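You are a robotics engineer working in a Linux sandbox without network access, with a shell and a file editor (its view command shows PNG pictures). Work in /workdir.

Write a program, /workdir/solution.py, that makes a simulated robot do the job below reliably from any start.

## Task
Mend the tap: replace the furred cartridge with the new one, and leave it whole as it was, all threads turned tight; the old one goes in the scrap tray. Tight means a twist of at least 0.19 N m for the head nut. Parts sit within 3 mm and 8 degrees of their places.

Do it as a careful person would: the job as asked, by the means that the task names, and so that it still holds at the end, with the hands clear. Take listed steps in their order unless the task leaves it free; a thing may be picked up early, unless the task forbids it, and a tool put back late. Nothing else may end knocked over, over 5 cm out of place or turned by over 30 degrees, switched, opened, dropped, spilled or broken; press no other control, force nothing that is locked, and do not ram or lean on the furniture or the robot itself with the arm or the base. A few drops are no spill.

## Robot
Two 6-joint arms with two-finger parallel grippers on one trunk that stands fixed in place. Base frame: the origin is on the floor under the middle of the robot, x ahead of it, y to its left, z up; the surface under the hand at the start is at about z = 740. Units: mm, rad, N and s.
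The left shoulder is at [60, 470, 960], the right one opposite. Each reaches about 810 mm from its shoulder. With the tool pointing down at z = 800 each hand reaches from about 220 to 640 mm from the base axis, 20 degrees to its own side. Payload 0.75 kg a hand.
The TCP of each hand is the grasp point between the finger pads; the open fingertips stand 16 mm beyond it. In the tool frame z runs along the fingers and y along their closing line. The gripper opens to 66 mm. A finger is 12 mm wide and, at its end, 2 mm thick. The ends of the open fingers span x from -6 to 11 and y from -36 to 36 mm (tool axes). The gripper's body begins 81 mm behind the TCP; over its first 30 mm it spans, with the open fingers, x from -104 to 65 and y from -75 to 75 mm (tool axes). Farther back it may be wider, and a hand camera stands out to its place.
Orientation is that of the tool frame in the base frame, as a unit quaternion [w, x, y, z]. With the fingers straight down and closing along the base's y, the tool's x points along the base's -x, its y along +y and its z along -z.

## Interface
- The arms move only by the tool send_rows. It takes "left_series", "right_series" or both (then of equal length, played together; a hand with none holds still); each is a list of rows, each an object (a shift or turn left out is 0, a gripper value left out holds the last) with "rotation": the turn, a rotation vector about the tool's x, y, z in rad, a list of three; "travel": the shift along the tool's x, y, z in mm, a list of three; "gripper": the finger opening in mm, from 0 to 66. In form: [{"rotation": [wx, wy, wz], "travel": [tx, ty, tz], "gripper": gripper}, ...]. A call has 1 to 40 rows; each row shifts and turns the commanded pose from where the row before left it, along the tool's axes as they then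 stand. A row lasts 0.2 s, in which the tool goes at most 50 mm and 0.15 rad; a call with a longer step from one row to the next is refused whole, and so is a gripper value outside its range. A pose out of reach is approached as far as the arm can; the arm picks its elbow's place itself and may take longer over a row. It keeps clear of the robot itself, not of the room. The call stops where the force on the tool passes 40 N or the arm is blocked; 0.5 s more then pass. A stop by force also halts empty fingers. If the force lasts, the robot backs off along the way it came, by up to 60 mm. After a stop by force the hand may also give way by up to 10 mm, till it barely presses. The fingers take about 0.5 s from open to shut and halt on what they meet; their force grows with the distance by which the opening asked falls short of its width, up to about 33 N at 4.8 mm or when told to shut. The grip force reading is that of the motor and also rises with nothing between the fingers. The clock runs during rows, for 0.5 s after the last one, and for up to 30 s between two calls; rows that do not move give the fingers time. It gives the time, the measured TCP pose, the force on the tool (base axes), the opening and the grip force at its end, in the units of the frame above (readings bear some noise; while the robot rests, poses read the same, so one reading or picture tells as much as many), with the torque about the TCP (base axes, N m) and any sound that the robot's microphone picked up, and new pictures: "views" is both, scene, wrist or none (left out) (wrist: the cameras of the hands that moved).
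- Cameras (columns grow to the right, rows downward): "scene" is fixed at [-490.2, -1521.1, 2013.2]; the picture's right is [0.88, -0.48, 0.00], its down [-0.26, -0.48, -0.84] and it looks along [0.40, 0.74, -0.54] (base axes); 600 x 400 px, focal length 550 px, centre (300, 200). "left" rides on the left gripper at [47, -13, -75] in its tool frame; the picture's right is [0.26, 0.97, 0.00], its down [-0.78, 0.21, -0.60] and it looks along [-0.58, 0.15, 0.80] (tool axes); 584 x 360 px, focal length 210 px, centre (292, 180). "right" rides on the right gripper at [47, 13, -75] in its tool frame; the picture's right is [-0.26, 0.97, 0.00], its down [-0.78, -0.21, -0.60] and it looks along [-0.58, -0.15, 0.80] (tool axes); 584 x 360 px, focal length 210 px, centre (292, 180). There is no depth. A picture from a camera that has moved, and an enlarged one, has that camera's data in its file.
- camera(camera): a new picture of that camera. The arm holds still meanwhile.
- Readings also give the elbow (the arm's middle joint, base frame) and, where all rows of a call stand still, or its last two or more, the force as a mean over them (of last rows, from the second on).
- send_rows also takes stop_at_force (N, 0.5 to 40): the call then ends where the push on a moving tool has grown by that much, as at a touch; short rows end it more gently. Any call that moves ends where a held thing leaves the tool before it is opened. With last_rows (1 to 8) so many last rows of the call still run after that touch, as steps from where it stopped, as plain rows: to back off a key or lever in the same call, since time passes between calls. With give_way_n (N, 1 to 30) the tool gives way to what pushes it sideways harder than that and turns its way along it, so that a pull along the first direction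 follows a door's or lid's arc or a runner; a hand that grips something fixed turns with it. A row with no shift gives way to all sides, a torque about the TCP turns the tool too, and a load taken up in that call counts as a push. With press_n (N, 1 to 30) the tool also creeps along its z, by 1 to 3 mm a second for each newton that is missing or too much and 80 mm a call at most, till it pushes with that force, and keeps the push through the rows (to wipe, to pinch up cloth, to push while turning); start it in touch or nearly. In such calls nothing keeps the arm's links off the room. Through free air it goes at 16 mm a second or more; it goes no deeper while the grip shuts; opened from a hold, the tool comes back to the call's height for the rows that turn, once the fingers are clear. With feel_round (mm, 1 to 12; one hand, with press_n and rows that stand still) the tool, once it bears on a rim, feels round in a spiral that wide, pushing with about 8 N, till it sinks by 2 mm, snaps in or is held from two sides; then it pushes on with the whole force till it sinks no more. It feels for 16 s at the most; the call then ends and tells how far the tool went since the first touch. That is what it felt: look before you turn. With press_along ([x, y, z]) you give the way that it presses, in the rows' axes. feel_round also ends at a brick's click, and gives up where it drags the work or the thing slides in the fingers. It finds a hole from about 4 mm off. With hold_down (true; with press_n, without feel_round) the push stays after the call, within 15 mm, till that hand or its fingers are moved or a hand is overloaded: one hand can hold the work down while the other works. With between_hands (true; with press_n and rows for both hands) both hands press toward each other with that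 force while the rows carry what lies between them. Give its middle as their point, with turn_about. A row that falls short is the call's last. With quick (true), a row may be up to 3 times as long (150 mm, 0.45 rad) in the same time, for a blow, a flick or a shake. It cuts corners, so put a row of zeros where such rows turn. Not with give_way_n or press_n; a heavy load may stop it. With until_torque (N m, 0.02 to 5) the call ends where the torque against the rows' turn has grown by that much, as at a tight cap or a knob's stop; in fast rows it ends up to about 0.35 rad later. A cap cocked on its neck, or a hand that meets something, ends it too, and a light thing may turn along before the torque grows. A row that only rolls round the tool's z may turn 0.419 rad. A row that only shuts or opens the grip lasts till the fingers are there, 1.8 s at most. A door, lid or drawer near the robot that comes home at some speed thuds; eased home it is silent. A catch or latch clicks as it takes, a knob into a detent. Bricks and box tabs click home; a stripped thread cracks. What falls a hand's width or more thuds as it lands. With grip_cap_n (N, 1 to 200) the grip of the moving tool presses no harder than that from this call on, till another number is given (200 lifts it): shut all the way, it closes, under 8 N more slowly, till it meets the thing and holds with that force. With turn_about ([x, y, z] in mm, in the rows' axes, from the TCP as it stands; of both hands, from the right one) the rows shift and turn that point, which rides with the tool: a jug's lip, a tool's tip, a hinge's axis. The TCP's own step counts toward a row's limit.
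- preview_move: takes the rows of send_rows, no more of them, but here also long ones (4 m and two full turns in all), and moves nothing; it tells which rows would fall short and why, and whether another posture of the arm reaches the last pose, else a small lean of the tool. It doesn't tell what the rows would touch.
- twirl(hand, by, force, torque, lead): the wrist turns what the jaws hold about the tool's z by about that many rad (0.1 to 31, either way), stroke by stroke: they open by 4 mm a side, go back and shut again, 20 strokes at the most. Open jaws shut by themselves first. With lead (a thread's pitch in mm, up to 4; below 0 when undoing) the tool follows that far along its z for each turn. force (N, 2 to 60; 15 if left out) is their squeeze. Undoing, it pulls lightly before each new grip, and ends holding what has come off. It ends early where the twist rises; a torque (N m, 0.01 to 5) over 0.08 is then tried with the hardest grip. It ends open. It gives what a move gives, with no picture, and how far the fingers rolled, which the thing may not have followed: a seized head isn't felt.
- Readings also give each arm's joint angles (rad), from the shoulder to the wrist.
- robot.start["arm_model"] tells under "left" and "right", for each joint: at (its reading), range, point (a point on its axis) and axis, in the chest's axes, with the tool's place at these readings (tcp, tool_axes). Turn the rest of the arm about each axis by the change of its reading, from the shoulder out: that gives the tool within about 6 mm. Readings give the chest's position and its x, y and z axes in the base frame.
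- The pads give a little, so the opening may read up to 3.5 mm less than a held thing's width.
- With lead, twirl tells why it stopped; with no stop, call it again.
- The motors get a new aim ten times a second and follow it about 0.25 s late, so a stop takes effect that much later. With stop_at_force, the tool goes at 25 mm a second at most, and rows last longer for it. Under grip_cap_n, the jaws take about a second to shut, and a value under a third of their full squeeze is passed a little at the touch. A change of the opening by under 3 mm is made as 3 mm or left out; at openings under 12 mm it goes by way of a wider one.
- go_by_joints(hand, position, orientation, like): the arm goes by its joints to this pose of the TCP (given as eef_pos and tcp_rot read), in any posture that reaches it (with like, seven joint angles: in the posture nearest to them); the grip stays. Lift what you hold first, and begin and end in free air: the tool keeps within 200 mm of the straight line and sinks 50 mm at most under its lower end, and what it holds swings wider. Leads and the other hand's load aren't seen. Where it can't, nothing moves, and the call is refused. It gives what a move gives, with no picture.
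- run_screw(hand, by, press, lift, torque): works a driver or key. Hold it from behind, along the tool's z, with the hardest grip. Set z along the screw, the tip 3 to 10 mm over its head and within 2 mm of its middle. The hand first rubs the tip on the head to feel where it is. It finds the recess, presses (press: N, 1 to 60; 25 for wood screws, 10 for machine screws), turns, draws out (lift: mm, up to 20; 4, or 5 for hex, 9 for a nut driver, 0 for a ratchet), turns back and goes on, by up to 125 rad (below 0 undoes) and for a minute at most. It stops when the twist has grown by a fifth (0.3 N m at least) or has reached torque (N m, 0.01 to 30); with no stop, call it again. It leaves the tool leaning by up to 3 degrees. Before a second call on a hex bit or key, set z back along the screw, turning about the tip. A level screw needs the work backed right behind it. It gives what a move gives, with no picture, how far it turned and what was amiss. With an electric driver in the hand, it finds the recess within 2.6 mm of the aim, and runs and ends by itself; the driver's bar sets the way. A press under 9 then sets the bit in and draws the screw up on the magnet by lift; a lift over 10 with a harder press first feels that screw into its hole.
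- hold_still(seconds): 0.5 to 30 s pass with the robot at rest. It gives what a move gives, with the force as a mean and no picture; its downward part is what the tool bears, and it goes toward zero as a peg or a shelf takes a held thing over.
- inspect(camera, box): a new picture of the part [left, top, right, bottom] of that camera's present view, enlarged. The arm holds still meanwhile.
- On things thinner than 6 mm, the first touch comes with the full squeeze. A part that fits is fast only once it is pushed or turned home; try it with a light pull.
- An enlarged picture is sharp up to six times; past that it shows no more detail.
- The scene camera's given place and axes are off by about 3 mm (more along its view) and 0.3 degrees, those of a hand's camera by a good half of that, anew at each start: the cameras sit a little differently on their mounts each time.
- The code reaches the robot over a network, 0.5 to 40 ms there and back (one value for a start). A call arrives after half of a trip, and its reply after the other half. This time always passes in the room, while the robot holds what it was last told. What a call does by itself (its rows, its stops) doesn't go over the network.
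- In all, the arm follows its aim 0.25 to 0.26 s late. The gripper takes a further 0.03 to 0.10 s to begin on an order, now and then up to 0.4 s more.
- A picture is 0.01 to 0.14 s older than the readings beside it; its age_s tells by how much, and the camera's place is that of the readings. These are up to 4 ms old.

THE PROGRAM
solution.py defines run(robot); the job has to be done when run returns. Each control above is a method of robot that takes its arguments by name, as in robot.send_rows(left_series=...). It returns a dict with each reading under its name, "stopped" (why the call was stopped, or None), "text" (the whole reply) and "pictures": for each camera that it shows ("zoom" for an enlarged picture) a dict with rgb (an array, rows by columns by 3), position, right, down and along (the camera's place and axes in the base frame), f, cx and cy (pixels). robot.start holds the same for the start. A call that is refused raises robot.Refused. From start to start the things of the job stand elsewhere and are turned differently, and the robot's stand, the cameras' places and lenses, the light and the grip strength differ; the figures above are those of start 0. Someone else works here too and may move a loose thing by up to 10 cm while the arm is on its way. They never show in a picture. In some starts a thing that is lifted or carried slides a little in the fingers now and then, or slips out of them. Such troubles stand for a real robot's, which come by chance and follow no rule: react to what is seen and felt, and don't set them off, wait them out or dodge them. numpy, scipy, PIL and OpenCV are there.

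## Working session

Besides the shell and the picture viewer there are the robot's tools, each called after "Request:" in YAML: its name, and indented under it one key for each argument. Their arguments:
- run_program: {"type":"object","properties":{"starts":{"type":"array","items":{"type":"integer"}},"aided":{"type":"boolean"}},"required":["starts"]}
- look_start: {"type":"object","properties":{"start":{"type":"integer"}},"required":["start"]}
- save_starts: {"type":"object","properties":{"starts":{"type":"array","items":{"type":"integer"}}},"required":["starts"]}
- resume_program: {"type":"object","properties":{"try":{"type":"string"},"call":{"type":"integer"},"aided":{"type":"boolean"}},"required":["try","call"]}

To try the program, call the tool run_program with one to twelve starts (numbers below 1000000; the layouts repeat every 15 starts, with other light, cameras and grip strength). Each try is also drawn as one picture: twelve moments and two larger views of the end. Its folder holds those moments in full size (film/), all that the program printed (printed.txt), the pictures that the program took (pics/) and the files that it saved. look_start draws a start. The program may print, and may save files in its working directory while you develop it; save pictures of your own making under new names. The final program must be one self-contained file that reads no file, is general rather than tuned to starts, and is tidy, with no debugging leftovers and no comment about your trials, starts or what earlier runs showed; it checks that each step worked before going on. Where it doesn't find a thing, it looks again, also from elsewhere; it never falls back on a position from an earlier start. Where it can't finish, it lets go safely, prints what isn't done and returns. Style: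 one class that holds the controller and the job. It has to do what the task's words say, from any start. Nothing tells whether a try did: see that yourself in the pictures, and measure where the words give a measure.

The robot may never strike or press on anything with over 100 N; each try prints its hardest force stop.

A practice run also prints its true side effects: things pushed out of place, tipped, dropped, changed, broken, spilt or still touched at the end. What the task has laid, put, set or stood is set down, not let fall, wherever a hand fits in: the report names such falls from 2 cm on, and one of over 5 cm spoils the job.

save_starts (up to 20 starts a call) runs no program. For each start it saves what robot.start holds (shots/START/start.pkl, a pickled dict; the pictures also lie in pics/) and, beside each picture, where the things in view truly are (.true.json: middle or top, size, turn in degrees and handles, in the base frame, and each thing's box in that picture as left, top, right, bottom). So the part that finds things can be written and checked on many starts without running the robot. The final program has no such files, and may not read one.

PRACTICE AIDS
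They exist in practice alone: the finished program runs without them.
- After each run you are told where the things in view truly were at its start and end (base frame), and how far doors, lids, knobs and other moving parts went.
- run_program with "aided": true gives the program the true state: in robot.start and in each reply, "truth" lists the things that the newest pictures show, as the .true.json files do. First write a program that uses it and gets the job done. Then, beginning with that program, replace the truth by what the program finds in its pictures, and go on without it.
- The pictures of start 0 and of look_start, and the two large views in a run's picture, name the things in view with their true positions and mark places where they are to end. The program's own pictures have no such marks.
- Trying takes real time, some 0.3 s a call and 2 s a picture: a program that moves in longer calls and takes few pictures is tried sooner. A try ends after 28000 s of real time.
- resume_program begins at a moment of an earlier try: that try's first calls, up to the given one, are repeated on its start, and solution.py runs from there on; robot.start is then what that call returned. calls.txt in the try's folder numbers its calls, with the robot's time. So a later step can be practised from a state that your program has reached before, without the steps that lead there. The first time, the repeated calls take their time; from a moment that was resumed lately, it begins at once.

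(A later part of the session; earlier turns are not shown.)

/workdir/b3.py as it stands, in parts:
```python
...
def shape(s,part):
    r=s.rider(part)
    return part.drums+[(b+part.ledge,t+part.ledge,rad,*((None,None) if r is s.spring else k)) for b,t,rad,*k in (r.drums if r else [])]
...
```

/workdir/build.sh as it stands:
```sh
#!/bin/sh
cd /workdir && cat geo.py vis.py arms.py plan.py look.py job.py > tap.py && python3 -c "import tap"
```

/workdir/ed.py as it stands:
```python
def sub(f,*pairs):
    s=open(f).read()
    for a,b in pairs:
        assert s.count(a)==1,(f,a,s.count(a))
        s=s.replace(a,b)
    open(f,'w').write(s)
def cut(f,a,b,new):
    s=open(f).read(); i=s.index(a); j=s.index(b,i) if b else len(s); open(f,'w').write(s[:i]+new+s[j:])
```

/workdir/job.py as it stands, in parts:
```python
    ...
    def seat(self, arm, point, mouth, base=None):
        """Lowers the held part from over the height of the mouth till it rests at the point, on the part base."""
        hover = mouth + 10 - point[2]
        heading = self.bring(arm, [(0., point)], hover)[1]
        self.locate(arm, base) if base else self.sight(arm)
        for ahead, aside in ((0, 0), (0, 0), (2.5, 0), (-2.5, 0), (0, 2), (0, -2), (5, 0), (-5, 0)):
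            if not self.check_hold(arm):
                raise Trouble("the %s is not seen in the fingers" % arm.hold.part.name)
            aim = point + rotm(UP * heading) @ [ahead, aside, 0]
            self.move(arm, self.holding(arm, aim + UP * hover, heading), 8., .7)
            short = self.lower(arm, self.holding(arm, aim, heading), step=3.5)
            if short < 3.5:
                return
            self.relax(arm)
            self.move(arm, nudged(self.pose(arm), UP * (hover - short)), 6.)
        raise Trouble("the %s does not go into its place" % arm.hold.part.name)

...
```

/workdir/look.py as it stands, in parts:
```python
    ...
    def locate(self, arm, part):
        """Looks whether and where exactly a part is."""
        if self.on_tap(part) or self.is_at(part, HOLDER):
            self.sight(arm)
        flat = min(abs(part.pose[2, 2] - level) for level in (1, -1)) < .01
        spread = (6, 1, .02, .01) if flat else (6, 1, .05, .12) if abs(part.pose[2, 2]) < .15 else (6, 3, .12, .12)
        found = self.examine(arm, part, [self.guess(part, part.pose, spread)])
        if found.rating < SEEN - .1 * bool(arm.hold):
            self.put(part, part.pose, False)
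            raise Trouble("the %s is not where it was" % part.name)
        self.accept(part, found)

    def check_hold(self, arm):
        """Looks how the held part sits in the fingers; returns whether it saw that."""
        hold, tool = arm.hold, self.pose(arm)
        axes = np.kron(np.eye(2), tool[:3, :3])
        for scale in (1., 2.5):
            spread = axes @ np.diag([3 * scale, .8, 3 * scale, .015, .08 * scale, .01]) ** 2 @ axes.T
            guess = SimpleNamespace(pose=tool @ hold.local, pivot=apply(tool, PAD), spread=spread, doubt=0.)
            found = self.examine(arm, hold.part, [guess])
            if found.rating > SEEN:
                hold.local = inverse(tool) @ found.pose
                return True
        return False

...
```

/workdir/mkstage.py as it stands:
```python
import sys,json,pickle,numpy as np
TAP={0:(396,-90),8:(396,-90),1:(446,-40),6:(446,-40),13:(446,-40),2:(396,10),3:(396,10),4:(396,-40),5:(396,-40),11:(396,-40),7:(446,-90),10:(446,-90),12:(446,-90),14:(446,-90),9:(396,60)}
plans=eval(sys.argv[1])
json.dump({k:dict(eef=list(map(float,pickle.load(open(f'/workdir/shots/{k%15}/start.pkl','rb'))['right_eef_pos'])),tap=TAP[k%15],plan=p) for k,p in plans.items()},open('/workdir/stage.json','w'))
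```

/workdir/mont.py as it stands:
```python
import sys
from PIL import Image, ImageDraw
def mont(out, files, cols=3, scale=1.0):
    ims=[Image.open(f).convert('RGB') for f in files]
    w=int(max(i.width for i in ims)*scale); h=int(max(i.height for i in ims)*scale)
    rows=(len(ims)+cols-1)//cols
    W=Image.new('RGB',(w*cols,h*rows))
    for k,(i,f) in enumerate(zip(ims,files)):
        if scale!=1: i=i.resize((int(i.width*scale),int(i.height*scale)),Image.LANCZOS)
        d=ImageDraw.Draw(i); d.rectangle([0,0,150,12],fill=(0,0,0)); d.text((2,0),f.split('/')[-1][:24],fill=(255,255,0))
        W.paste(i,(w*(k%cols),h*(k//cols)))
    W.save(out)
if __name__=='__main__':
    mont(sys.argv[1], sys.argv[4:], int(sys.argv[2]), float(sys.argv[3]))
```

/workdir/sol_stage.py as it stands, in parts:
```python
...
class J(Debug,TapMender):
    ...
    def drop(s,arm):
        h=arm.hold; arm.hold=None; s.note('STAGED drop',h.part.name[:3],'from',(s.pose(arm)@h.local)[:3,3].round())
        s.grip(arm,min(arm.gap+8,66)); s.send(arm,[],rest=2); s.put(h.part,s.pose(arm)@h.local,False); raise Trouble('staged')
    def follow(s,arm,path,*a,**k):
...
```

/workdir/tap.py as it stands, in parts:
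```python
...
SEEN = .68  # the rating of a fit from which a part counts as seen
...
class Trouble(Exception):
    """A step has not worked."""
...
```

```bash
cd /workdir; grep -E "^#(3[4-9][0-9]|[4-8][0-9][0-9]) .*(close|let go|lower|at_|held_|====|heard)" runs/032_start1/log.txt | sed 's/ q=.*//; s/Tz=[-0-9.]* //' | cut -c1-135
```

```text
#356 lower 6(0,-2|4) 4(0,-2|4) 2(1,-2|3) 1(0,-2|3) -2(0,-2|4) -2(0,-2|11) -> -2.2
#362 t=464 close nut r p=[-122.5 -163.8   22.6] Fz=-1.0 gap=40.9
#367 held_nut r=1.13 step=[ 0.  -0.8 -0.8] [-0. -4. -0.] at [ -90. -215.   56.] ax [-0. 10.  1.]
#376 lower 10(-1,0|1) 7(-1,0|2) 4(-1,0|2) 2(-1,0|2) -0(-1,1|5) -3(-1,-1|12) -> -2.5
#376 t=485 let go nut r p=[ -91.5 -214.    21.3] Fz=11.5 gap=40.7
#384 at_nut r=0.89 step=[ 0.3 -3.6 -1.7] [-4.  0. -4.] at [ -90. -219.   20.] ax [ 0. 10. -1.]
#387 at_nut r=1.17 step=[-0.2 -0.6 -1.4] [-2. -0.  4.] at [ -91. -220.   18.] ax [-0. 10. -1.]
#400 lower 3(-1,-1|3) 1(1,2|4) -0(1,2|3) -2(2,3|3) -3(2,3|7) -3(2,3|9) -> -2.8
#405 t=517 close nut r p=[ -90.5 -213.7   19.2] Fz=-0.2 gap=41.0
#410 !! held_nut r=0.00 step=[ 1.6 -0.3 -4.4] [ 1. -2. -0.] at [ -70. -216.   60.] ax [ 0.  2. 10.]
#411 !! held_nut r=0.00 step=[ 1.6  0.  -4.6] [ 0. -3. -0.] at [ -70. -216.   60.] ax [ 0.  2. 10.]
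#427 lower 18(-2,1|5) 15(-1,0|4) 13(-1,0|4) 11(-0,1|4) 9(-0,2|8) 8(0,3|10) -> 7.9
#427 t=543 let go nut r p=[ -69.5 -212.5   20.7] Fz=10.0 gap=40.2
#435 at_nut r=1.09 step=[-1.8 -7.9  1. ] [-0.  1. -0.] at [ -71. -220.   19.] ax [ 0.  0. 10.]
#438 at_nut r=1.21 step=[-0.3 -0.3  0.3] [ 0.  0. -0.] at [ -72. -221.   19.] ax [ 0. -0. 10.]
#458 t=577 close nut r p=[ -71.1 -219.4   27.6] Fz=0.5 gap=43.0
#464 held_nut r=0.70 step=[-0.2 -0.3  2.9] [-0.  0.  0.] at [  1.   0. 195.] ax [ 0.  0. 10.]
#495 lower 12(0,-0|2) 9(0,0|2) 5(-0,-1|2) 2(0,-0|1) -1(-0,1|6) -1(-0,1|12) -> -0.7
#495 t=611 let go nut r p=[ -0.1   1.4 146.1] Fz=11.7 gap=43.0
#502 at_nut r=1.22 step=[-1.1 -0.8  1.4] [1. 1. 0.] at [ -1.  -1. 137.] ax [ 0. -0. 10.]
#502 ==== tighten  t=616
#506 at_nut r=1.22 step=[ 0.2 -0.1  0.2] [0. 0. 0.] at [ -1.  -1. 137.] ax [ 0. -0. 10.]
#572 at_nut r=1.09 step=[-0.9 -0.5  0.6] [0. 1. 0.] at [ -1.  -0. 130.] ax [ 0. -0. 10.]
#572 ==== put_on spring t=711
#577 at_spr r=1.09 step=[-0.5  0.7 -0.6] [-0.  0.  3.] at [-75. -96.   7.] ax [6. 8. 0.]
#594 lower 4(1,-0|2) 2(1,-0|3) 0(1,-0|3) -2(0,-0|3) -2(0,-0|6) -2(0,-0|12) -> -2.0
#610 t=745 close spring r p=[-74.7 -95.1  19.9] Fz=-0.3 gap=17.9
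#615 held_spr r=1.07 step=[-0.1  0.1 -0. ] [-0.  2.  0.] at [ -70. -213.   43.] ax [-0. 10. -0.]
#623 lower 9(3,4|4) 6(4,4|3) 2(2,3|3) -1(2,2|3) -2(3,3|7) -2(3,3|14) -> -2.4
#623 t=767 let go spring r p=[ -67.1 -211.3   18.7] Fz=13.5 gap=17.8
#631 at_spr r=1.22 step=[ 0.5 -3.3 -0.5] [ 2. -0. -1.] at [ -67. -215.    8.] ax [ 0. 10.  0.]
#634 at_spr r=1.10 step=[-0.1 -0.4 -0.5] [0. 0. 1.] at [ -67. -216.    8.] ax [-0. 10.  0.]
#646 lower 3(-1,0|4) -0(-0,1|2) -2(-0,1|3) -3(1,3|3) -3(1,2|7) -3(1,3|11) -> -2.7
#651 t=796 close spring r p=[ -67.2 -209.4   18.6] Fz=-0.2 gap=17.8
#656 held_spr r=1.14 step=[-5.3 -0.9 -0.6] [ 0. -5.  0.] at [ -68. -203.   59.] ax [ 0. -0. 10.]
#665 lower 13(5,1|4) 9(5,0|4) 5(3,0|5) 4(5,0|6) 4(5,1|14) -> 4.2
#665 t=815 let go spring r p=[ -68.9 -226.9   22.9] Fz=14.1 gap=17.8
#673 at_spr r=1.00 step=[-1.3 -7.3  1. ] [-0. -1. -0.] at [ -66. -221.   17.] ax [-0.  0. 10.]
#676 at_spr r=0.93 step=[-0.1 -0.5  0.9] [0. 0. 0.] at [ -66. -222.   18.] ax [-0.  0. 10.]
#682 t=836 close spring r p=[ -65.7 -220.3   31.6] Fz=0.6 gap=17.2
#688 held_spr r=1.04 step=[ 0.7 -0.2 -1.2] [ 1. -1. -0.] at [  0.  -1. 201.] ax [-0.  0. 10.]
#714 lower 13(-1,-0|1) 12(-0,1|4) 9(-0,1|3) 5(-0,1|3) 4(0,1|6) 4(0,1|12) -> 3.8
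#717 held_spr r=1.07 step=[ 0.2 -0.  -0.1] [ 1. -3. -0.] at [  1.   2. 204.] ax [-1. -0. 10.]
#736 lower 16(-1,-1|1) 15(-0,-0|2) 14(0,0|3) 10(0,0|3) 6(0,1|3) 4(1,1|11) -> 4.1
#739 held_spr r=1.00 step=[-0.3  0.   0.4] [ 1. -0. -0.] at [  2.   3. 210.] ax [-0.  0. 10.]
#759 lower 21(-1,0|4) 15(-0,0|5) 9(-1,-0|4) 8(-1,-0|5) 6(-1,-0|5) 3(-1,0|14) -> 3.5
#759 t=903 let go spring r p=[  2.7   4.4 177.7] Fz=13.7 gap=17.2
#762 ==== feel_spring  t=906
#766 at_nut r=1.07 step=[-0.  -0.2  0.1] [0. 0. 0.] at [ -1.  -1. 130.] ax [ 0. -0. 10.]
#776 ==== put_on cap t=919
#780 !! at_cap r=1.74 step=[-6.5 -9.5  0.5] [-0. -0.  0.] at [ -77. -144.   19.] ax [ 0.  0. 10.]
#783 at_cap r=1.79 step=[-0.2  0.1 -0.2] [ 0.  0. -0.] at [ -77. -144.   19.] ax [ 0.  0. 10.]
#794 lower 6(-1,-1|3) 3(-1,-0|3) 2(-1,-0|3) -1(-1,-1|4) -2(-1,-0|5) -2(-1,-0|9) -> -1.8
#799 t=942 close cap r p=[ -74.2 -143.5   22.2] Fz=-0.6 gap=36.5
#805 held_cap r=1.25 step=[ 0.7 -0.5 -0.2] [ 0. -0. -0.] at [  1.  -2. 202.] ax [-0.  0. 10.]
#820 lower 11(-0,0|4) 8(-0,0|3) 4(-1,0|3) 2(-0,0|2) 1(0,1|4) 1(0,1|10) -> 1.3
#821 heard: snap
#821 t=964 let go cap r p=[  1.9   3.5 167.7] Fz=14.2 gap=36.4
#828 at_cap r=1.74 step=[ 0.1  0.3 -0.2] [ 0. -0.  0.] at [  0.   0. 164.] ax [-0. -0. 10.]
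#828 ==== withdraw left t=970
#828 ==== withdraw right t=970
```

```bash
cd /workdir && python3 - <<'E'
from ed import *
sub('job.py',("            if short < 3.5:\n","            if short < (6 if arm.hold.part is self.spring else 3.5):\n"))
sub('look.py',("            if found.rating > SEEN:\n","            if found.rating > SEEN - .12:\n"),("if found.rating < SEEN - .1 * bool(arm.hold):","if found.rating < SEEN - .12 * bool(arm.hold):"))
sub('sol_stage.py',("raise Trouble('staged')","raise Trouble('    staged')"))
E
./build.sh; python3 mkstage.py "{5:{'nut1':75,'old1':85},6:{'cap1':[-170,-170,60,-1.25],'flip':'cap','rin1':70},8:{'nut1':115,'new1':110},10:{'cap1':85,'nut2':235,'new1':290}}"; cp sol_stage.py solution.py
```

```text
(no output)
```

Request:
run_program:
  starts: [5,6,8,10]
  aided: true

```text
start 5: the program ran to its end; ended at 1941 s after 1113 calls; force stops 0; side effects: tp old was dropped, not set down; picture: runs/033_start5/film.png
truly, at the start (base frame, mm): new cartridge middle [446.0, -175.0, 789.0], turned -90.0 degrees; head nut middle [396.0, -40.0, 871.0], turned -90.0 degrees; push cap middle [396.0, -40.0, 904.0], turned -90.0 degrees; scrap top [377.0, 161.0, 744.0], turned -114.0 degrees; scrap tray middle [377.0, 161.0, 755.0], turned -114.0 degrees; leaflet middle [651.0, -150.0, 873.0], turned -108.0 degrees; blue connector middle [398.0, -424.0, 748.0], turned -90.0 degrees; blue tube middle [270.0, -460.0, 743.0]
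truly, at the end (base frame, mm): new cartridge middle [396.0, -40.0, 871.0], turned -117.0 degrees; thrust ring middle [396.0, -40.0, 877.0], turned -65.0 degrees; head nut middle [396.0, -40.0, 871.0], turned -36.0 degrees; push cap middle [396.0, -40.0, 904.0], turned -47.0 degrees; furred cartridge middle [538.0, 305.0, 757.0], turned 84.0 degrees; scrap top [529.0, 392.0, 744.0], turned -95.0 degrees; blue tube middle [270.0, -460.0, 743.0]; blue connector middle [398.0, -424.0, 748.0], turned -90.0 degrees; blue connector middle [398.0, -496.0, 748.0], turned -90.0 degrees; pink connector middle [398.0, -554.0, 748.0], turned -90.0 degrees; scrap tray middle [529.0, 392.0, 755.0], turned -95.0 degrees
#145 STAGED drop nut from [ -2.  -3. 200.]
#147 staged | take_off>fetch>take>rise>move
#158 FOUND nut [ -1.  -2. 141.] [ 0. -0. 10.] (array([  0.,   0., 139.]), 0)
#271 STAGED drop old from [ -5.  24. 146.]
#273 staged | scrap>bring>travel>move
#296 FOUND old [-39. 124.  17.] [-9.  4.  1.] (array([-40., 125.,  17.]), 84)
#324 tray True [ -2.5 310. ] err [31.5 26. ] 9.5
#328 tray True [-20. 405.] err [36. 30.] -78.5
#332 tray True [127.5 362.5] err [ 73.5 -76.5] -14.0
#332 tray is not where it was | scrap
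#381 tray True [142.5 347.5] err [147.5  42.5] 44.0
#387 tray True [142.5 347.5] err [148.5  42.5] 44.0
#409 at_old r=0.48 step=[ 2.9 -1.9 -0.3] [0. 2. 2.] at [150. 344.  19.] ax [-10.   0.   0.]
#409 old cartridge is not where it was | scrap>set_down>visit>locate
#435 sight l at [-56. 291. 252.] ok=False good=0 whole=0.00 shift=[0.2 0.2 0.1] rot=[-0.  -0.   0.1]
#538 old cartridge is not to be seen | search
#546 sight l at [-24. 245. 247.] ok=False good=24 whole=0.31 shift=[-0.   0.5  0.1] rot=[0.  0.  0.1]
#565 sight l at [-118.  165.  249.] ok=False good=24 whole=0.52 shift=[ 0. -0.  0.] rot=[-0.  0.  0.]
#609 sight l at [-36. 307. 247.] ok=False good=59 whole=0.33 shift=[0.  0.1 0. ] rot=[-0.   0.   0.1]
#664 old cartridge is not to be seen | search
#689 sight l at [-61. 287. 252.] ok=False good=0 whole=0.00 shift=[0.2 0.  0.2] rot=[-0.  -0.1 -0. ]
#793 old cartridge is not to be seen | search
#801 sight l at [-17. 261. 248.] ok=False good=10 whole=0.43 shift=[0.  0.3 0.1] rot=[ 0.  -0.   0.1]
#865 FOUND old [139. 345.  19.] [-10.   1.   1.] (array([142., 345.,  17.]), 84)
The tap is mended.
calls 1113

start 6: the program ran to its end; ended at 2015 s after 1857 calls; force stops 1, the hardest at 40 N; side effects: none; picture: runs/033_start6/film.png
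truly, at the start (base frame, mm): new cartridge middle [496.0, -175.0, 789.0], turned -90.0 degrees; head nut middle [446.0, -40.0, 871.0], turned -90.0 degrees; push cap middle [446.0, -40.0, 904.0], turned -90.0 degrees; scrap top [481.0, 167.0, 744.0], turned -98.0 degrees; scrap tray middle [481.0, 167.0, 755.0], turned -98.0 degrees; leaflet middle [705.0, -52.0, 873.0], turned -89.0 degrees
truly, at the end (base frame, mm): new cartridge middle [446.0, -39.0, 871.0], turned -77.0 degrees; return spring middle [446.0, -39.0, 896.0], turned -58.0 degrees; head nut middle [446.0, -40.0, 871.0], turned -53.0 degrees; push cap middle [378.0, -168.0, 759.0], turned -138.0 degrees; furred cartridge middle [480.0, 165.0, 789.0], turned -99.0 degrees; scrap top [483.0, 166.0, 744.0], turned -98.0 degrees; blue tube middle [320.0, -460.0, 743.0]; blue connector middle [448.0, -424.0, 748.0], turned -90.0 degrees; blue connector middle [448.0, -496.0, 748.0], turned -90.0 degrees; scrap tray middle [483.0, 166.0, 755.0], turned -98.0 degrees; pink connector middle [448.0, -554.0, 748.0], turned -90.0 degrees
#48 STAGED drop cap from [-185. -188.   53.]
#50 staged | take_off>fetch
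#62 FOUND cap [-112.  -99.   19.] [-6. -8.  0.] (array([-113.,  -99.,   19.]), 90)
#217 STAGED drop rin from [  2.   3. 198.]
#219 staged | take_off>fetch>take>rise>move
#272 sight l at [-215.  113.  248.] ok=False good=107 whole=0.34 shift=[0.  0.  0.1] rot=[-0. -0.  0.]
#293 FOUND rin [140.  99.   5.] [-0. -0. 10.] (array([142., 101.,   4.]), 180)
#441 left hand does not get to its place | put_on>fetch>take>feel_ring>settle
#451 at_rin r=0.00 step=[14.5  1.9  1. ] [ 0.  0. -0.] at [157. 101.   7.] ax [-0. -0. 10.]
#451 ring is not where it was | put_on>fetch>take>visit>locate
#536 FOUND rin [130. 107.  14.] [ 8. -6.  0.] (array([130., 109.,  15.]), 90)
#974 ed flip | put_on>fetch>set_aside>set_down
#992 FOUND cap [ -71. -192.   21.] [ 0. -0. 10.] (array([ -70., -192.,   19.]), 180)
#1114 cap does not go into its place | put_on>seat
#1180 held_cap r=0.65 step=[-0.3  0.   0.6] [ 0. -1. -0.] at [  2.   1. 206.] ax [-0. -0. 10.]
#1274 held_cap r=0.66 step=[-0.   0.1  0.1] [-0. -0.  0.] at [  4.  -0. 208.] ax [-0. -0. 10.]
#1306 cap does not go into its place | put_on>seat
#1372 held_cap r=0.62 step=[-0.9 -0.4  3.3] [ 0.  0. -0.] at [  4.   4. 204.] ax [-0. -0. 10.]
#1383 held_cap r=0.64 step=[-0.4 -0.2  0.7] [ 0. -0.  0.] at [  4.   3. 215.] ax [-0. -0. 10.]
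#1399 held_cap r=0.59 step=[ 0.2  0.1 -0.4] [-0. -0.  0.] at [  3.   4. 209.] ax [-0. -0. 10.]
#1412 held_cap r=0.60 step=[ 0.2 -0.  -0.2] [ 0.  0. -0.] at [  0.  -1. 208.] ax [-0.  0. 10.]
#1440 held_cap r=0.66 step=[-0.2 -0.2  0.4] [ 0.  0. -0.] at [ -0.   2. 201.] ax [-0. -0. 10.]
#1467 held_cap r=0.63 step=[-0.1 -0.1  0.3] [ 0. -0. -0.] at [  3.  -1. 205.] ax [-0.  0. 10.]
#1503 cap does not go into its place | put_on>seat
#1676 cap does not go into its place | put_on>seat
#1828 cap does not go into its place | put_on>seat
Not done: fit the cap.
calls 1857

start 8: the program ran to its end; ended at 2060 s after 1124 calls; force stops 0; side effects: none; picture: runs/033_start8/film.png
truly, at the start (base frame, mm): new cartridge middle [446.0, -225.0, 789.0], turned -90.0 degrees; head nut middle [396.0, -90.0, 871.0], turned -90.0 degrees; push cap middle [396.0, -90.0, 904.0], turned -90.0 degrees; scrap top [399.0, 80.0, 744.0], turned -96.0 degrees; scrap tray middle [399.0, 80.0, 755.0], turned -96.0 degrees; leaflet middle [600.0, -177.0, 873.0], turned -88.0 degrees
truly, at the end (base frame, mm): new cartridge middle [480.0, -217.0, 776.0], turned -96.0 degrees; thrust ring middle [497.0, -220.0, 777.0], turned -99.0 degrees; return spring middle [459.0, -431.0, 749.0], turned 105.0 degrees; head nut middle [392.0, -457.0, 761.0], turned -66.0 degrees; push cap middle [325.0, -302.0, 758.0], turned -110.0 degrees; furred cartridge middle [398.0, 77.0, 789.0], turned -123.0 degrees; scrap top [400.0, 79.0, 744.0], turned -96.0 degrees; blue tube middle [269.0, -519.0, 743.0]; blue connector middle [390.0, -528.0, 748.0], turned -111.0 degrees; blue connector middle [398.0, -557.0, 748.0], turned -95.0 degrees; scrap tray middle [400.0, 79.0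, 755.0], turned -96.0 degrees; leaflet middle [601.0, -177.0, 873.0], turned -88.0 degrees; pink connector middle [398.0, -604.0, 748.0], turned -90.0 degrees
rray([ -19., -366.,   21.]), 0)
#240 sight l at [-68. 262. 249.] ok=False good=24 whole=0.29 shift=[-0.2 -0.   0.1] rot=[-0.  0.  0.]
#278 sight l at [-59. 221. 248.] ok=False good=97 whole=0.31 shift=[-0.   0.3  0.1] rot=[0. 0. 0.]
#300 spring is not to be seen | search
#431 STAGED drop new from [  46. -135.  127.]
#433 staged | put_on>seat>bring>travel>move
#459 FOUND new [  82. -117.   17.] [10. -2.  1.] (array([  84., -127.,   36.]), 87)
#465 at_new r=0.51B step=[-10.5  -7.    0.6] [1. 6. 2.] at [  67. -124.   17.] ax [10. -1. -0.]
#465 new cartridge is not where it was | put_on>fetch>take>visit>locate
#536 sight l at [-68. 264. 250.] ok=False good=33 whole=0.34 shift=[-0.1 -0.   0.1] rot=[-0.  0.  0.]
#546 FOUND new [ -1.  -3. 122.] [-0. -0. 10.] (array([  84., -127.,   36.]), 87)
#606 sight l at [-66. 273. 250.] ok=False good=23 whole=0.34 shift=[-0.2  0.   0.1] rot=[0. 0. 0.]
#625 FOUND rin [ -11. -380.   16.] [-1.  5.  9.] None
#629 at_rin r=0.49 step=[ 7.3 -3.6 10.2] [12. -0.  1.] at [  -4. -384.   26.] ax [-1.  3. 10.]
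#629 ring is not where it was | put_on>fetch>take>visit>locate
#692 sight l at [-69. 258. 250.] ok=False good=31 whole=0.23 shift=[-0.1 -0.1  0.1] rot=[-0.  0.  0.]
#703 FOUND rin [   3. -364.   15.] [ 9.  3. -0.] None
#707 at_rin r=0.44 step=[-0.1 -0.8  0.3] [ 0.  0. -1.] at [   3. -365.   16.] ax [10.  3. -0.]
#707 ring is not where it was | put_on>fetch>take>visit>locate
#773 sight l at [-65. 274. 251.] ok=False good=21 whole=0.31 shift=[-0.2  0.   0. ] rot=[0. 0. 0.]
#784 FOUND rin [  -7. -380.   16.] [-1.  5.  9.] (array([ 101., -130.,   37.]), 87)
#788 at_rin r=0.54 step=[ 8.9 -7.8  7.6] [11. -3.  3.] at [   2. -388.   24.] ax [-2.  3.  9.]
#788 ring is not where it was | put_on>fetch>take>visit>locate
#854 sight l at [-67. 271. 250.] ok=False good=23 whole=0.32 shift=[-0.1 -0.   0.1] rot=[ 0.  0. -0.]
#865 FOUND rin [  -2. -380.   16.] [-2.  5.  8.] None
#869 at_rin r=0.49 step=[10.7 -9.   7.5] [19. 10. -3.] at [   9. -389.   24.] ax [-0.  3. 10.]
#869 ring is not where it was | put_on>fetch>take>visit>locate
#932 sight l at [-68. 265. 251.] ok=False good=27 whole=0.34 shift=[-0.  -0.   0.1] rot=[ 0. -0.  0.]
#993 ring is not to be seen | search
#1056 sight l at [-61. 282. 249.] ok=False good=5 whole=0.45 shift=[-0.1  0.1  0.1] rot=[ 0.  0. -0.]
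#1119 ring is not to be seen | search
Not done: find the ring; fit the ring; fit the nut; tighten the nut; find the spring; fit the spring; check the spring; fit the cap.
calls 1124

start 10: the program ran to its end; ended at 1290 s after 824 calls; force stops 1, the hardest at 40 N; side effects: tp new was dropped, not set down; tp nut was dropped, not set down; tp cap was dropped, not set down; picture: runs/033_start10/film.png
truly, at the start (base frame, mm): new cartridge middle [496.0, -225.0, 789.0], turned -90.0 degrees; head nut middle [446.0, -90.0, 871.0], turned -90.0 degrees; push cap middle [446.0, -90.0, 904.0], turned -90.0 degrees; scrap top [410.0, 117.0, 744.0], turned -112.0 degrees; scrap tray middle [410.0, 117.0, 755.0], turned -112.0 degrees; blue connector middle [448.0, -474.0, 748.0], turned -90.0 degrees; leaflet middle [690.0, -123.0, 873.0], turned -101.0 degrees; blue tube middle [320.0, -510.0, 743.0]; blue connector middle [448.0, -546.0, 748.0], turned -90.0 degrees
truly, at the end (base frame, mm): new cartridge middle [461.0, -188.0, 755.0], turned 12.0 degrees; thrust ring middle [447.0, -91.0, 864.0], turned -57.0 degrees; return spring middle [446.0, -87.0, 897.0], turned -113.0 degrees; head nut middle [446.0, -90.0, 872.0], turned -31.0 degrees; push cap middle [557.0, -399.0, 759.0], turned 18.0 degrees; furred cartridge middle [410.0, 117.0, 789.0], turned -124.0 degrees; scrap top [410.0, 116.0, 744.0], turned -112.0 degrees; blue tube middle [320.0, -510.0, 743.0]; blue connector middle [448.0, -474.0, 748.0], turned -90.0 degrees; scrap tray middle [410.0, 116.0, 755.0], turned -112.0 degrees; blue connector middle [448.0, -546.0, 748.0], turned -90.0 degrees; pink connector middle [448.0, -604.0, 748.0], turned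 -90.0 degrees
#43 STAGED drop cap from [ -9. -21. 204.]
#45 staged | take_off>set_aside>set_down>bring>travel
#73 FOUND cap [ 31. -10.  28.] [10.  0.  1.] (array([ 111., -309.,   19.]), 180)
#287 STAGED drop new from [  1.   0. 154.]
#289 staged | put_on>seat>bring>travel>move
#308 FOUND new [  2.  -5. 127.] [ 0. -0. 10.] (array([ 15., -98.,  15.]), 97)
#369 sight l at [-68. 252. 252.] ok=False good=58 whole=0.36 shift=[ 0.  -0.1  0.2] rot=[-0. -0. -0.]
#386 FOUND rin [107. -89.   5.] [-0.  0. 10.] (array([108., -88.,   4.]), 180)
#428 sight r at [  0.  -3. 207.] ok=False good=18 whole=0.30 shift=[-0.1  0.2  0.3] rot=[ 0.  -0.1  0.1]
#471 STAGED drop nut from [ -76. -137.  202.]
#473 staged | put_on>seat>bring>travel>move
#489 FOUND nut [ -72. -146.   23.] [ 0.  0. 10.] (array([ -71., -146.,   21.]), 0)
#615 spring is not on the stem | feel_spring
#642 FOUND spr [ -2.  -1. 155.] [ 0.  0. 10.] (array([ -3.,   2., 158.]), 48)
#658 at_cap r=0.50 step=[-12.4  -6.   -0. ] [-0. -4. -5.] at [ 18. -16.  28.] ax [10. -1.  1.]
#658 cap is not where it was | put_on>fetch>take>visit>locate
#680 FOUND cap [32. 30. 20.] [10.  0. -0.] (array([ 111., -309.,   19.]), 180)
#684 at_cap r=0.00 step=[-12.5   7.5   0. ] [ 0. -1.  3.] at [20. 37. 20.] ax [10.  1.  0.]
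#684 cap is not where it was | put_on>fetch>take>visit>locate
#716 FOUND cap [  9. -80.  20.] [10.  0.  0.] (array([ 111., -309.,   19.]), 180)
#720 at_cap r=0.00 step=[ 5.5  8.5 -0.5] [ 0. -0.  3.] at [ 15. -72.  19.] ax [10.  1.  0.]
#720 cap is not where it was | put_on>fetch>take>visit>locate
#748 FOUND cap [11. 31. 28.] [-9.  4. -0.] (array([ 111., -309.,   19.]), 180)
#750 right arm was stopped (stopped in row 9 (right hand): th | put_on>fetch>take>visit>travel
#758 at_cap r=0.00 step=[-5.1 13.1 -0.3] [-0. -0. 18.] at [ 5. 44. 27.] ax [-10.   1.  -0.]
#758 cap is not where it was | put_on>fetch>take>visit>locate
#789 FOUND cap [29. 27. 28.] [10.  0.  1.] (array([ 111., -309.,   19.]), 180)
#793 at_cap r=0.00 step=[14.4  1.2  0.2] [ 0.  1. -5.] at [44. 28. 28.] ax [10. -1.  1.]
#793 cap is not where it was | put_on>fetch>take>visit>locate
#823 FOUND cap [-33. -26.  28.] [ -1. -10.  -0.] (array([ 111., -309.,   19.]), 180)
Not done: fit the cap.
calls 824
```

```bash
cd /workdir && grep -E "^#(29[0-9]|3[0-9][0-9]|40[0-9]) .*(close|let go|lower|at_|held_|====|heard|tray)" runs/033_start5/log.txt | sed 's/ q=.*//; s/Tz=[-0-9.]* //' | cut -c1-125; grep -E "^#(9[7-9][0-9]|100[0-9]) .*(find_|at_)" runs/033_start6/log.txt | cut -c1-100;  python3 mont.py /tmp/a.png 3 .8 $(ls runs/033_start5/dbg/0{29,30,31,32,33}*{at_old,tray}.jpg 2>/dev/null| head -5) $(ls runs/033_start6/dbg/{098,099,100}*_cap.jpg | head -4)
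```

```text
#296 ==== scrap  t=395
#301 at_old r=1.21 step=[ 1.9 -0.1  0.2] [2. 6. 3.] at [-33. 122.  17.] ax [-9.  4.  2.]
#310 lower 8(-1,-1|3) 6(-0,-1|3) 4(0,-1|4) 4(0,-1|5) 4(1,-2|6) 4(1,-2|11) -> 3.7
#319 t=441 close old cartridge l p=[-31.3 122.1  27.5] Fz=-1.1 gap=32.4
#324 !! tray True [ -2.5 310. ] err [31.5 26. ] 9.5
#328 !! tray True [-20. 405.] err [36. 30.] -78.5
#332 !! tray True [127.5 362.5] err [ 73.5 -76.5] -14.0
#332 Trouble: the tray is not where it was in scrap
#332 ==== recover  t=470
#350 lower 28(1,-2|3) 26(2,-2|5) 23(1,-3|4) 18(-1,-2|4) 16(-1,-2|8) 16(-1,-3|14) -> 15.6
#350 t=494 let go old cartridge l p=[-70.6 141.8  27.1] Fz=13.5 gap=32.4
#356 at_old r=1.03 step=[-3.3 -4.6 -0.6] [ 7. -1.  1.] at [-74. 137.  15.] ax [ 1. 10.  1.]
#358 ==== scrap  t=501
#361 at_old r=1.11 step=[-0.2  0.4  0.9] [ 2. -0.  0.] at [-74. 137.  16.] ax [ 1. 10.  2.]
#369 lower 8(-1,1|4) 6(0,0|4) 4(-0,0|5) 4(1,-2|3) 3(1,-3|7) 3(2,-2|9) -> 3.2
#373 t=517 close old cartridge l p=[-74.  136.3  27.8] Fz=-0.9 gap=32.4
#378 tray False [127.5 362.5] err [0. 0.] False
#381 !! tray True [142.5 347.5] err [147.5  42.5] 44.0
#384 tray False [142.5 347.5] err [0. 0.] False
#387 !! tray True [142.5 347.5] err [148.5  42.5] 44.0
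#390 held_old r=0.92 step=[-1.1 -1.8  0.4] [-0. -2. -1.] at [143. 345.  54.] ax [-10.   1.  -0.]
#400 lower 7(1,-2|3) 7(5,-2|4) 5(5,-2|4) 1(4,-2|4) -3(4,-1|4) -3(4,-1|10) -> -3.1
#400 t=563 let go old cartridge l p=[144.9 348.2  28.3] Fz=9.8 gap=32.4
#409 !! at_old r=0.48 step=[ 2.9 -1.9 -0.3] [0. 2. 2.] at [150. 344.  19.] ax [-10.   0.   0.]
#409 ==== recover  t=582
#985 find_cap r=1.03 step=[-5.1 -5.8  1.6] [-0.  0. -0.] at [ -70. -191.   21.] ax [ 0.  0. 10.]
#986 find_cap r=0.00 step=[-26.2  12.9  -0.5] [0. 0. 0.] at [  9. -44.  27.] ax [ 0. -0. 10.]
#991 find_cap r=1.04 step=[-0.8 -8.3  2.3] [0. 0. 0.] at [ -71. -192.   21.] ax [ 0. -0. 10.]
#992 find_cap r=0.00 step=[-21.7   7.5   0.1] [ 0. -0. -0.] at [ 18. -44.  27.] ax [-0. -0. 10.]
#996 at_cap r=1.03 step=[ 0.9  0.4 -0.2] [-0. -0. -0.] at [ -70. -192.   21.] ax [ 0. -0. 10.]
```

View /tmp/a.png

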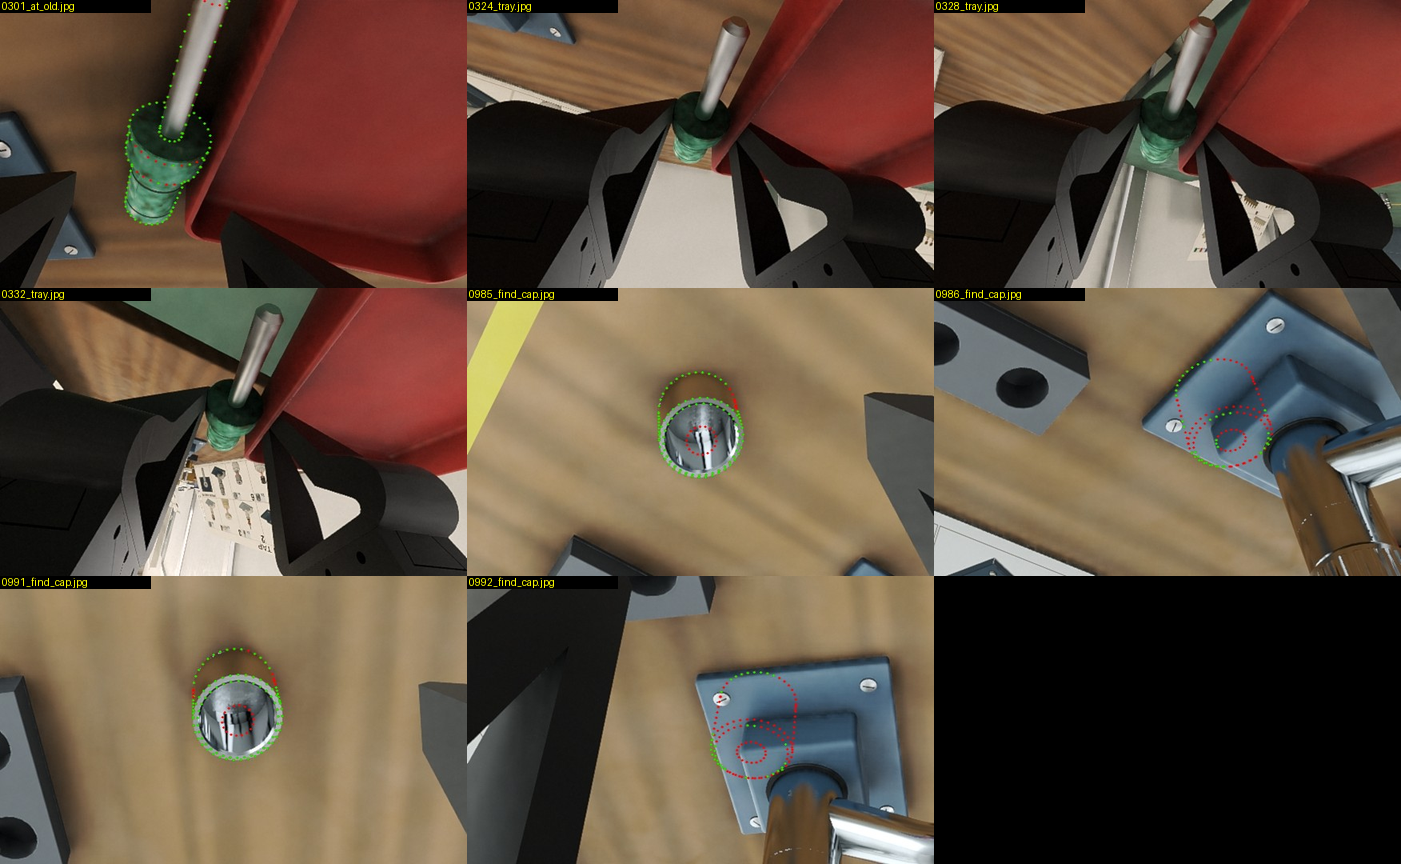

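```bash
cd /workdir && grep -h "close old" runs/031_start4/log.txt runs/029_start2/log.txt | sed 's/ q=.*//' | cut -c1-100 | tail -8; grep -h "close new" runs/031_start2/log.txt | sed 's/ q=.*//'; ls runs/033_start8 runs/033_start8/film; python3 - <<'E'
import cv2,glob,numpy as np
ims=[cv2.imread(f) for f in ('start0/pics/000_scene.png',sorted(glob.glob('runs/033_start8/film/*'))[-3],sorted(glob.glob('runs/033_start10/film/*'))[-3])]
print([i.shape for i in ims]); h=520
cv2.imwrite('/tmp/a.png',np.hstack([cv2.resize(i,None,fx=h/i.shape[0],fy=h/i.shape[0]) for i in ims[:2]]))
E
```

```text
#285 t=371 close old cartridge l p=[  1.1  -0.8 164.8] Fz=0.4 Tz=0.01 gap=7.8
#338 t=450 close old cartridge l p=[-87.6  98.1  22.3] Fz=-0.6 Tz=0.01 gap=29.5
#264 t=365 close old cartridge l p=[ -2.9   2.  166.7] Fz=0.8 Tz=0.08 gap=7.9
#297 t=406 close old cartridge l p=[-78.9  72.9  25. ] Fz=0.4 Tz=-0.11 gap=29.7
#344 t=492 close old cartridge l p=[-152.6  -72.9   22.8] Fz=-0.5 Tz=-0.03 gap=29.7
#372 t=546 close old cartridge l p=[-147.1  -52.1   23.5] Fz=-0.1 Tz=0.02 gap=29.7
#284 t=388 close new cartridge r p=[  51.1 -134.4   82.2] Fz=-0.4 Tz=0.03 gap=7.9
#377 t=565 close new cartridge r p=[-118.4  -81.8   21.4] Fz=0.4 Tz=-0.02 gap=29.4
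#431 t=626 close new cartridge r p=[-127.9  -69.5   31.4] Fz=1.6 Tz=-0.04 gap=29.4
#457 t=662 close new cartridge r p=[-149.5 -190.4   77.4] Fz=0.9 Tz=0.0 gap=7.9
runs/033_start8:
calls.txt
dbg
film
film.png
log.txt
pics
printed.txt
shots
solution.py
trace.pkl

runs/033_start8/film:
00_0s.png
01_57s.png
02_103s.png
03_165s.png
04_275s.png
05_432s.png
06_721s.png
07_910s.png
08_1139s.png
09_1408s.png
10_1745s.png
11_2060s.png
[(400, 600, 3), (400, 640, 3), (400, 640, 3)]
```

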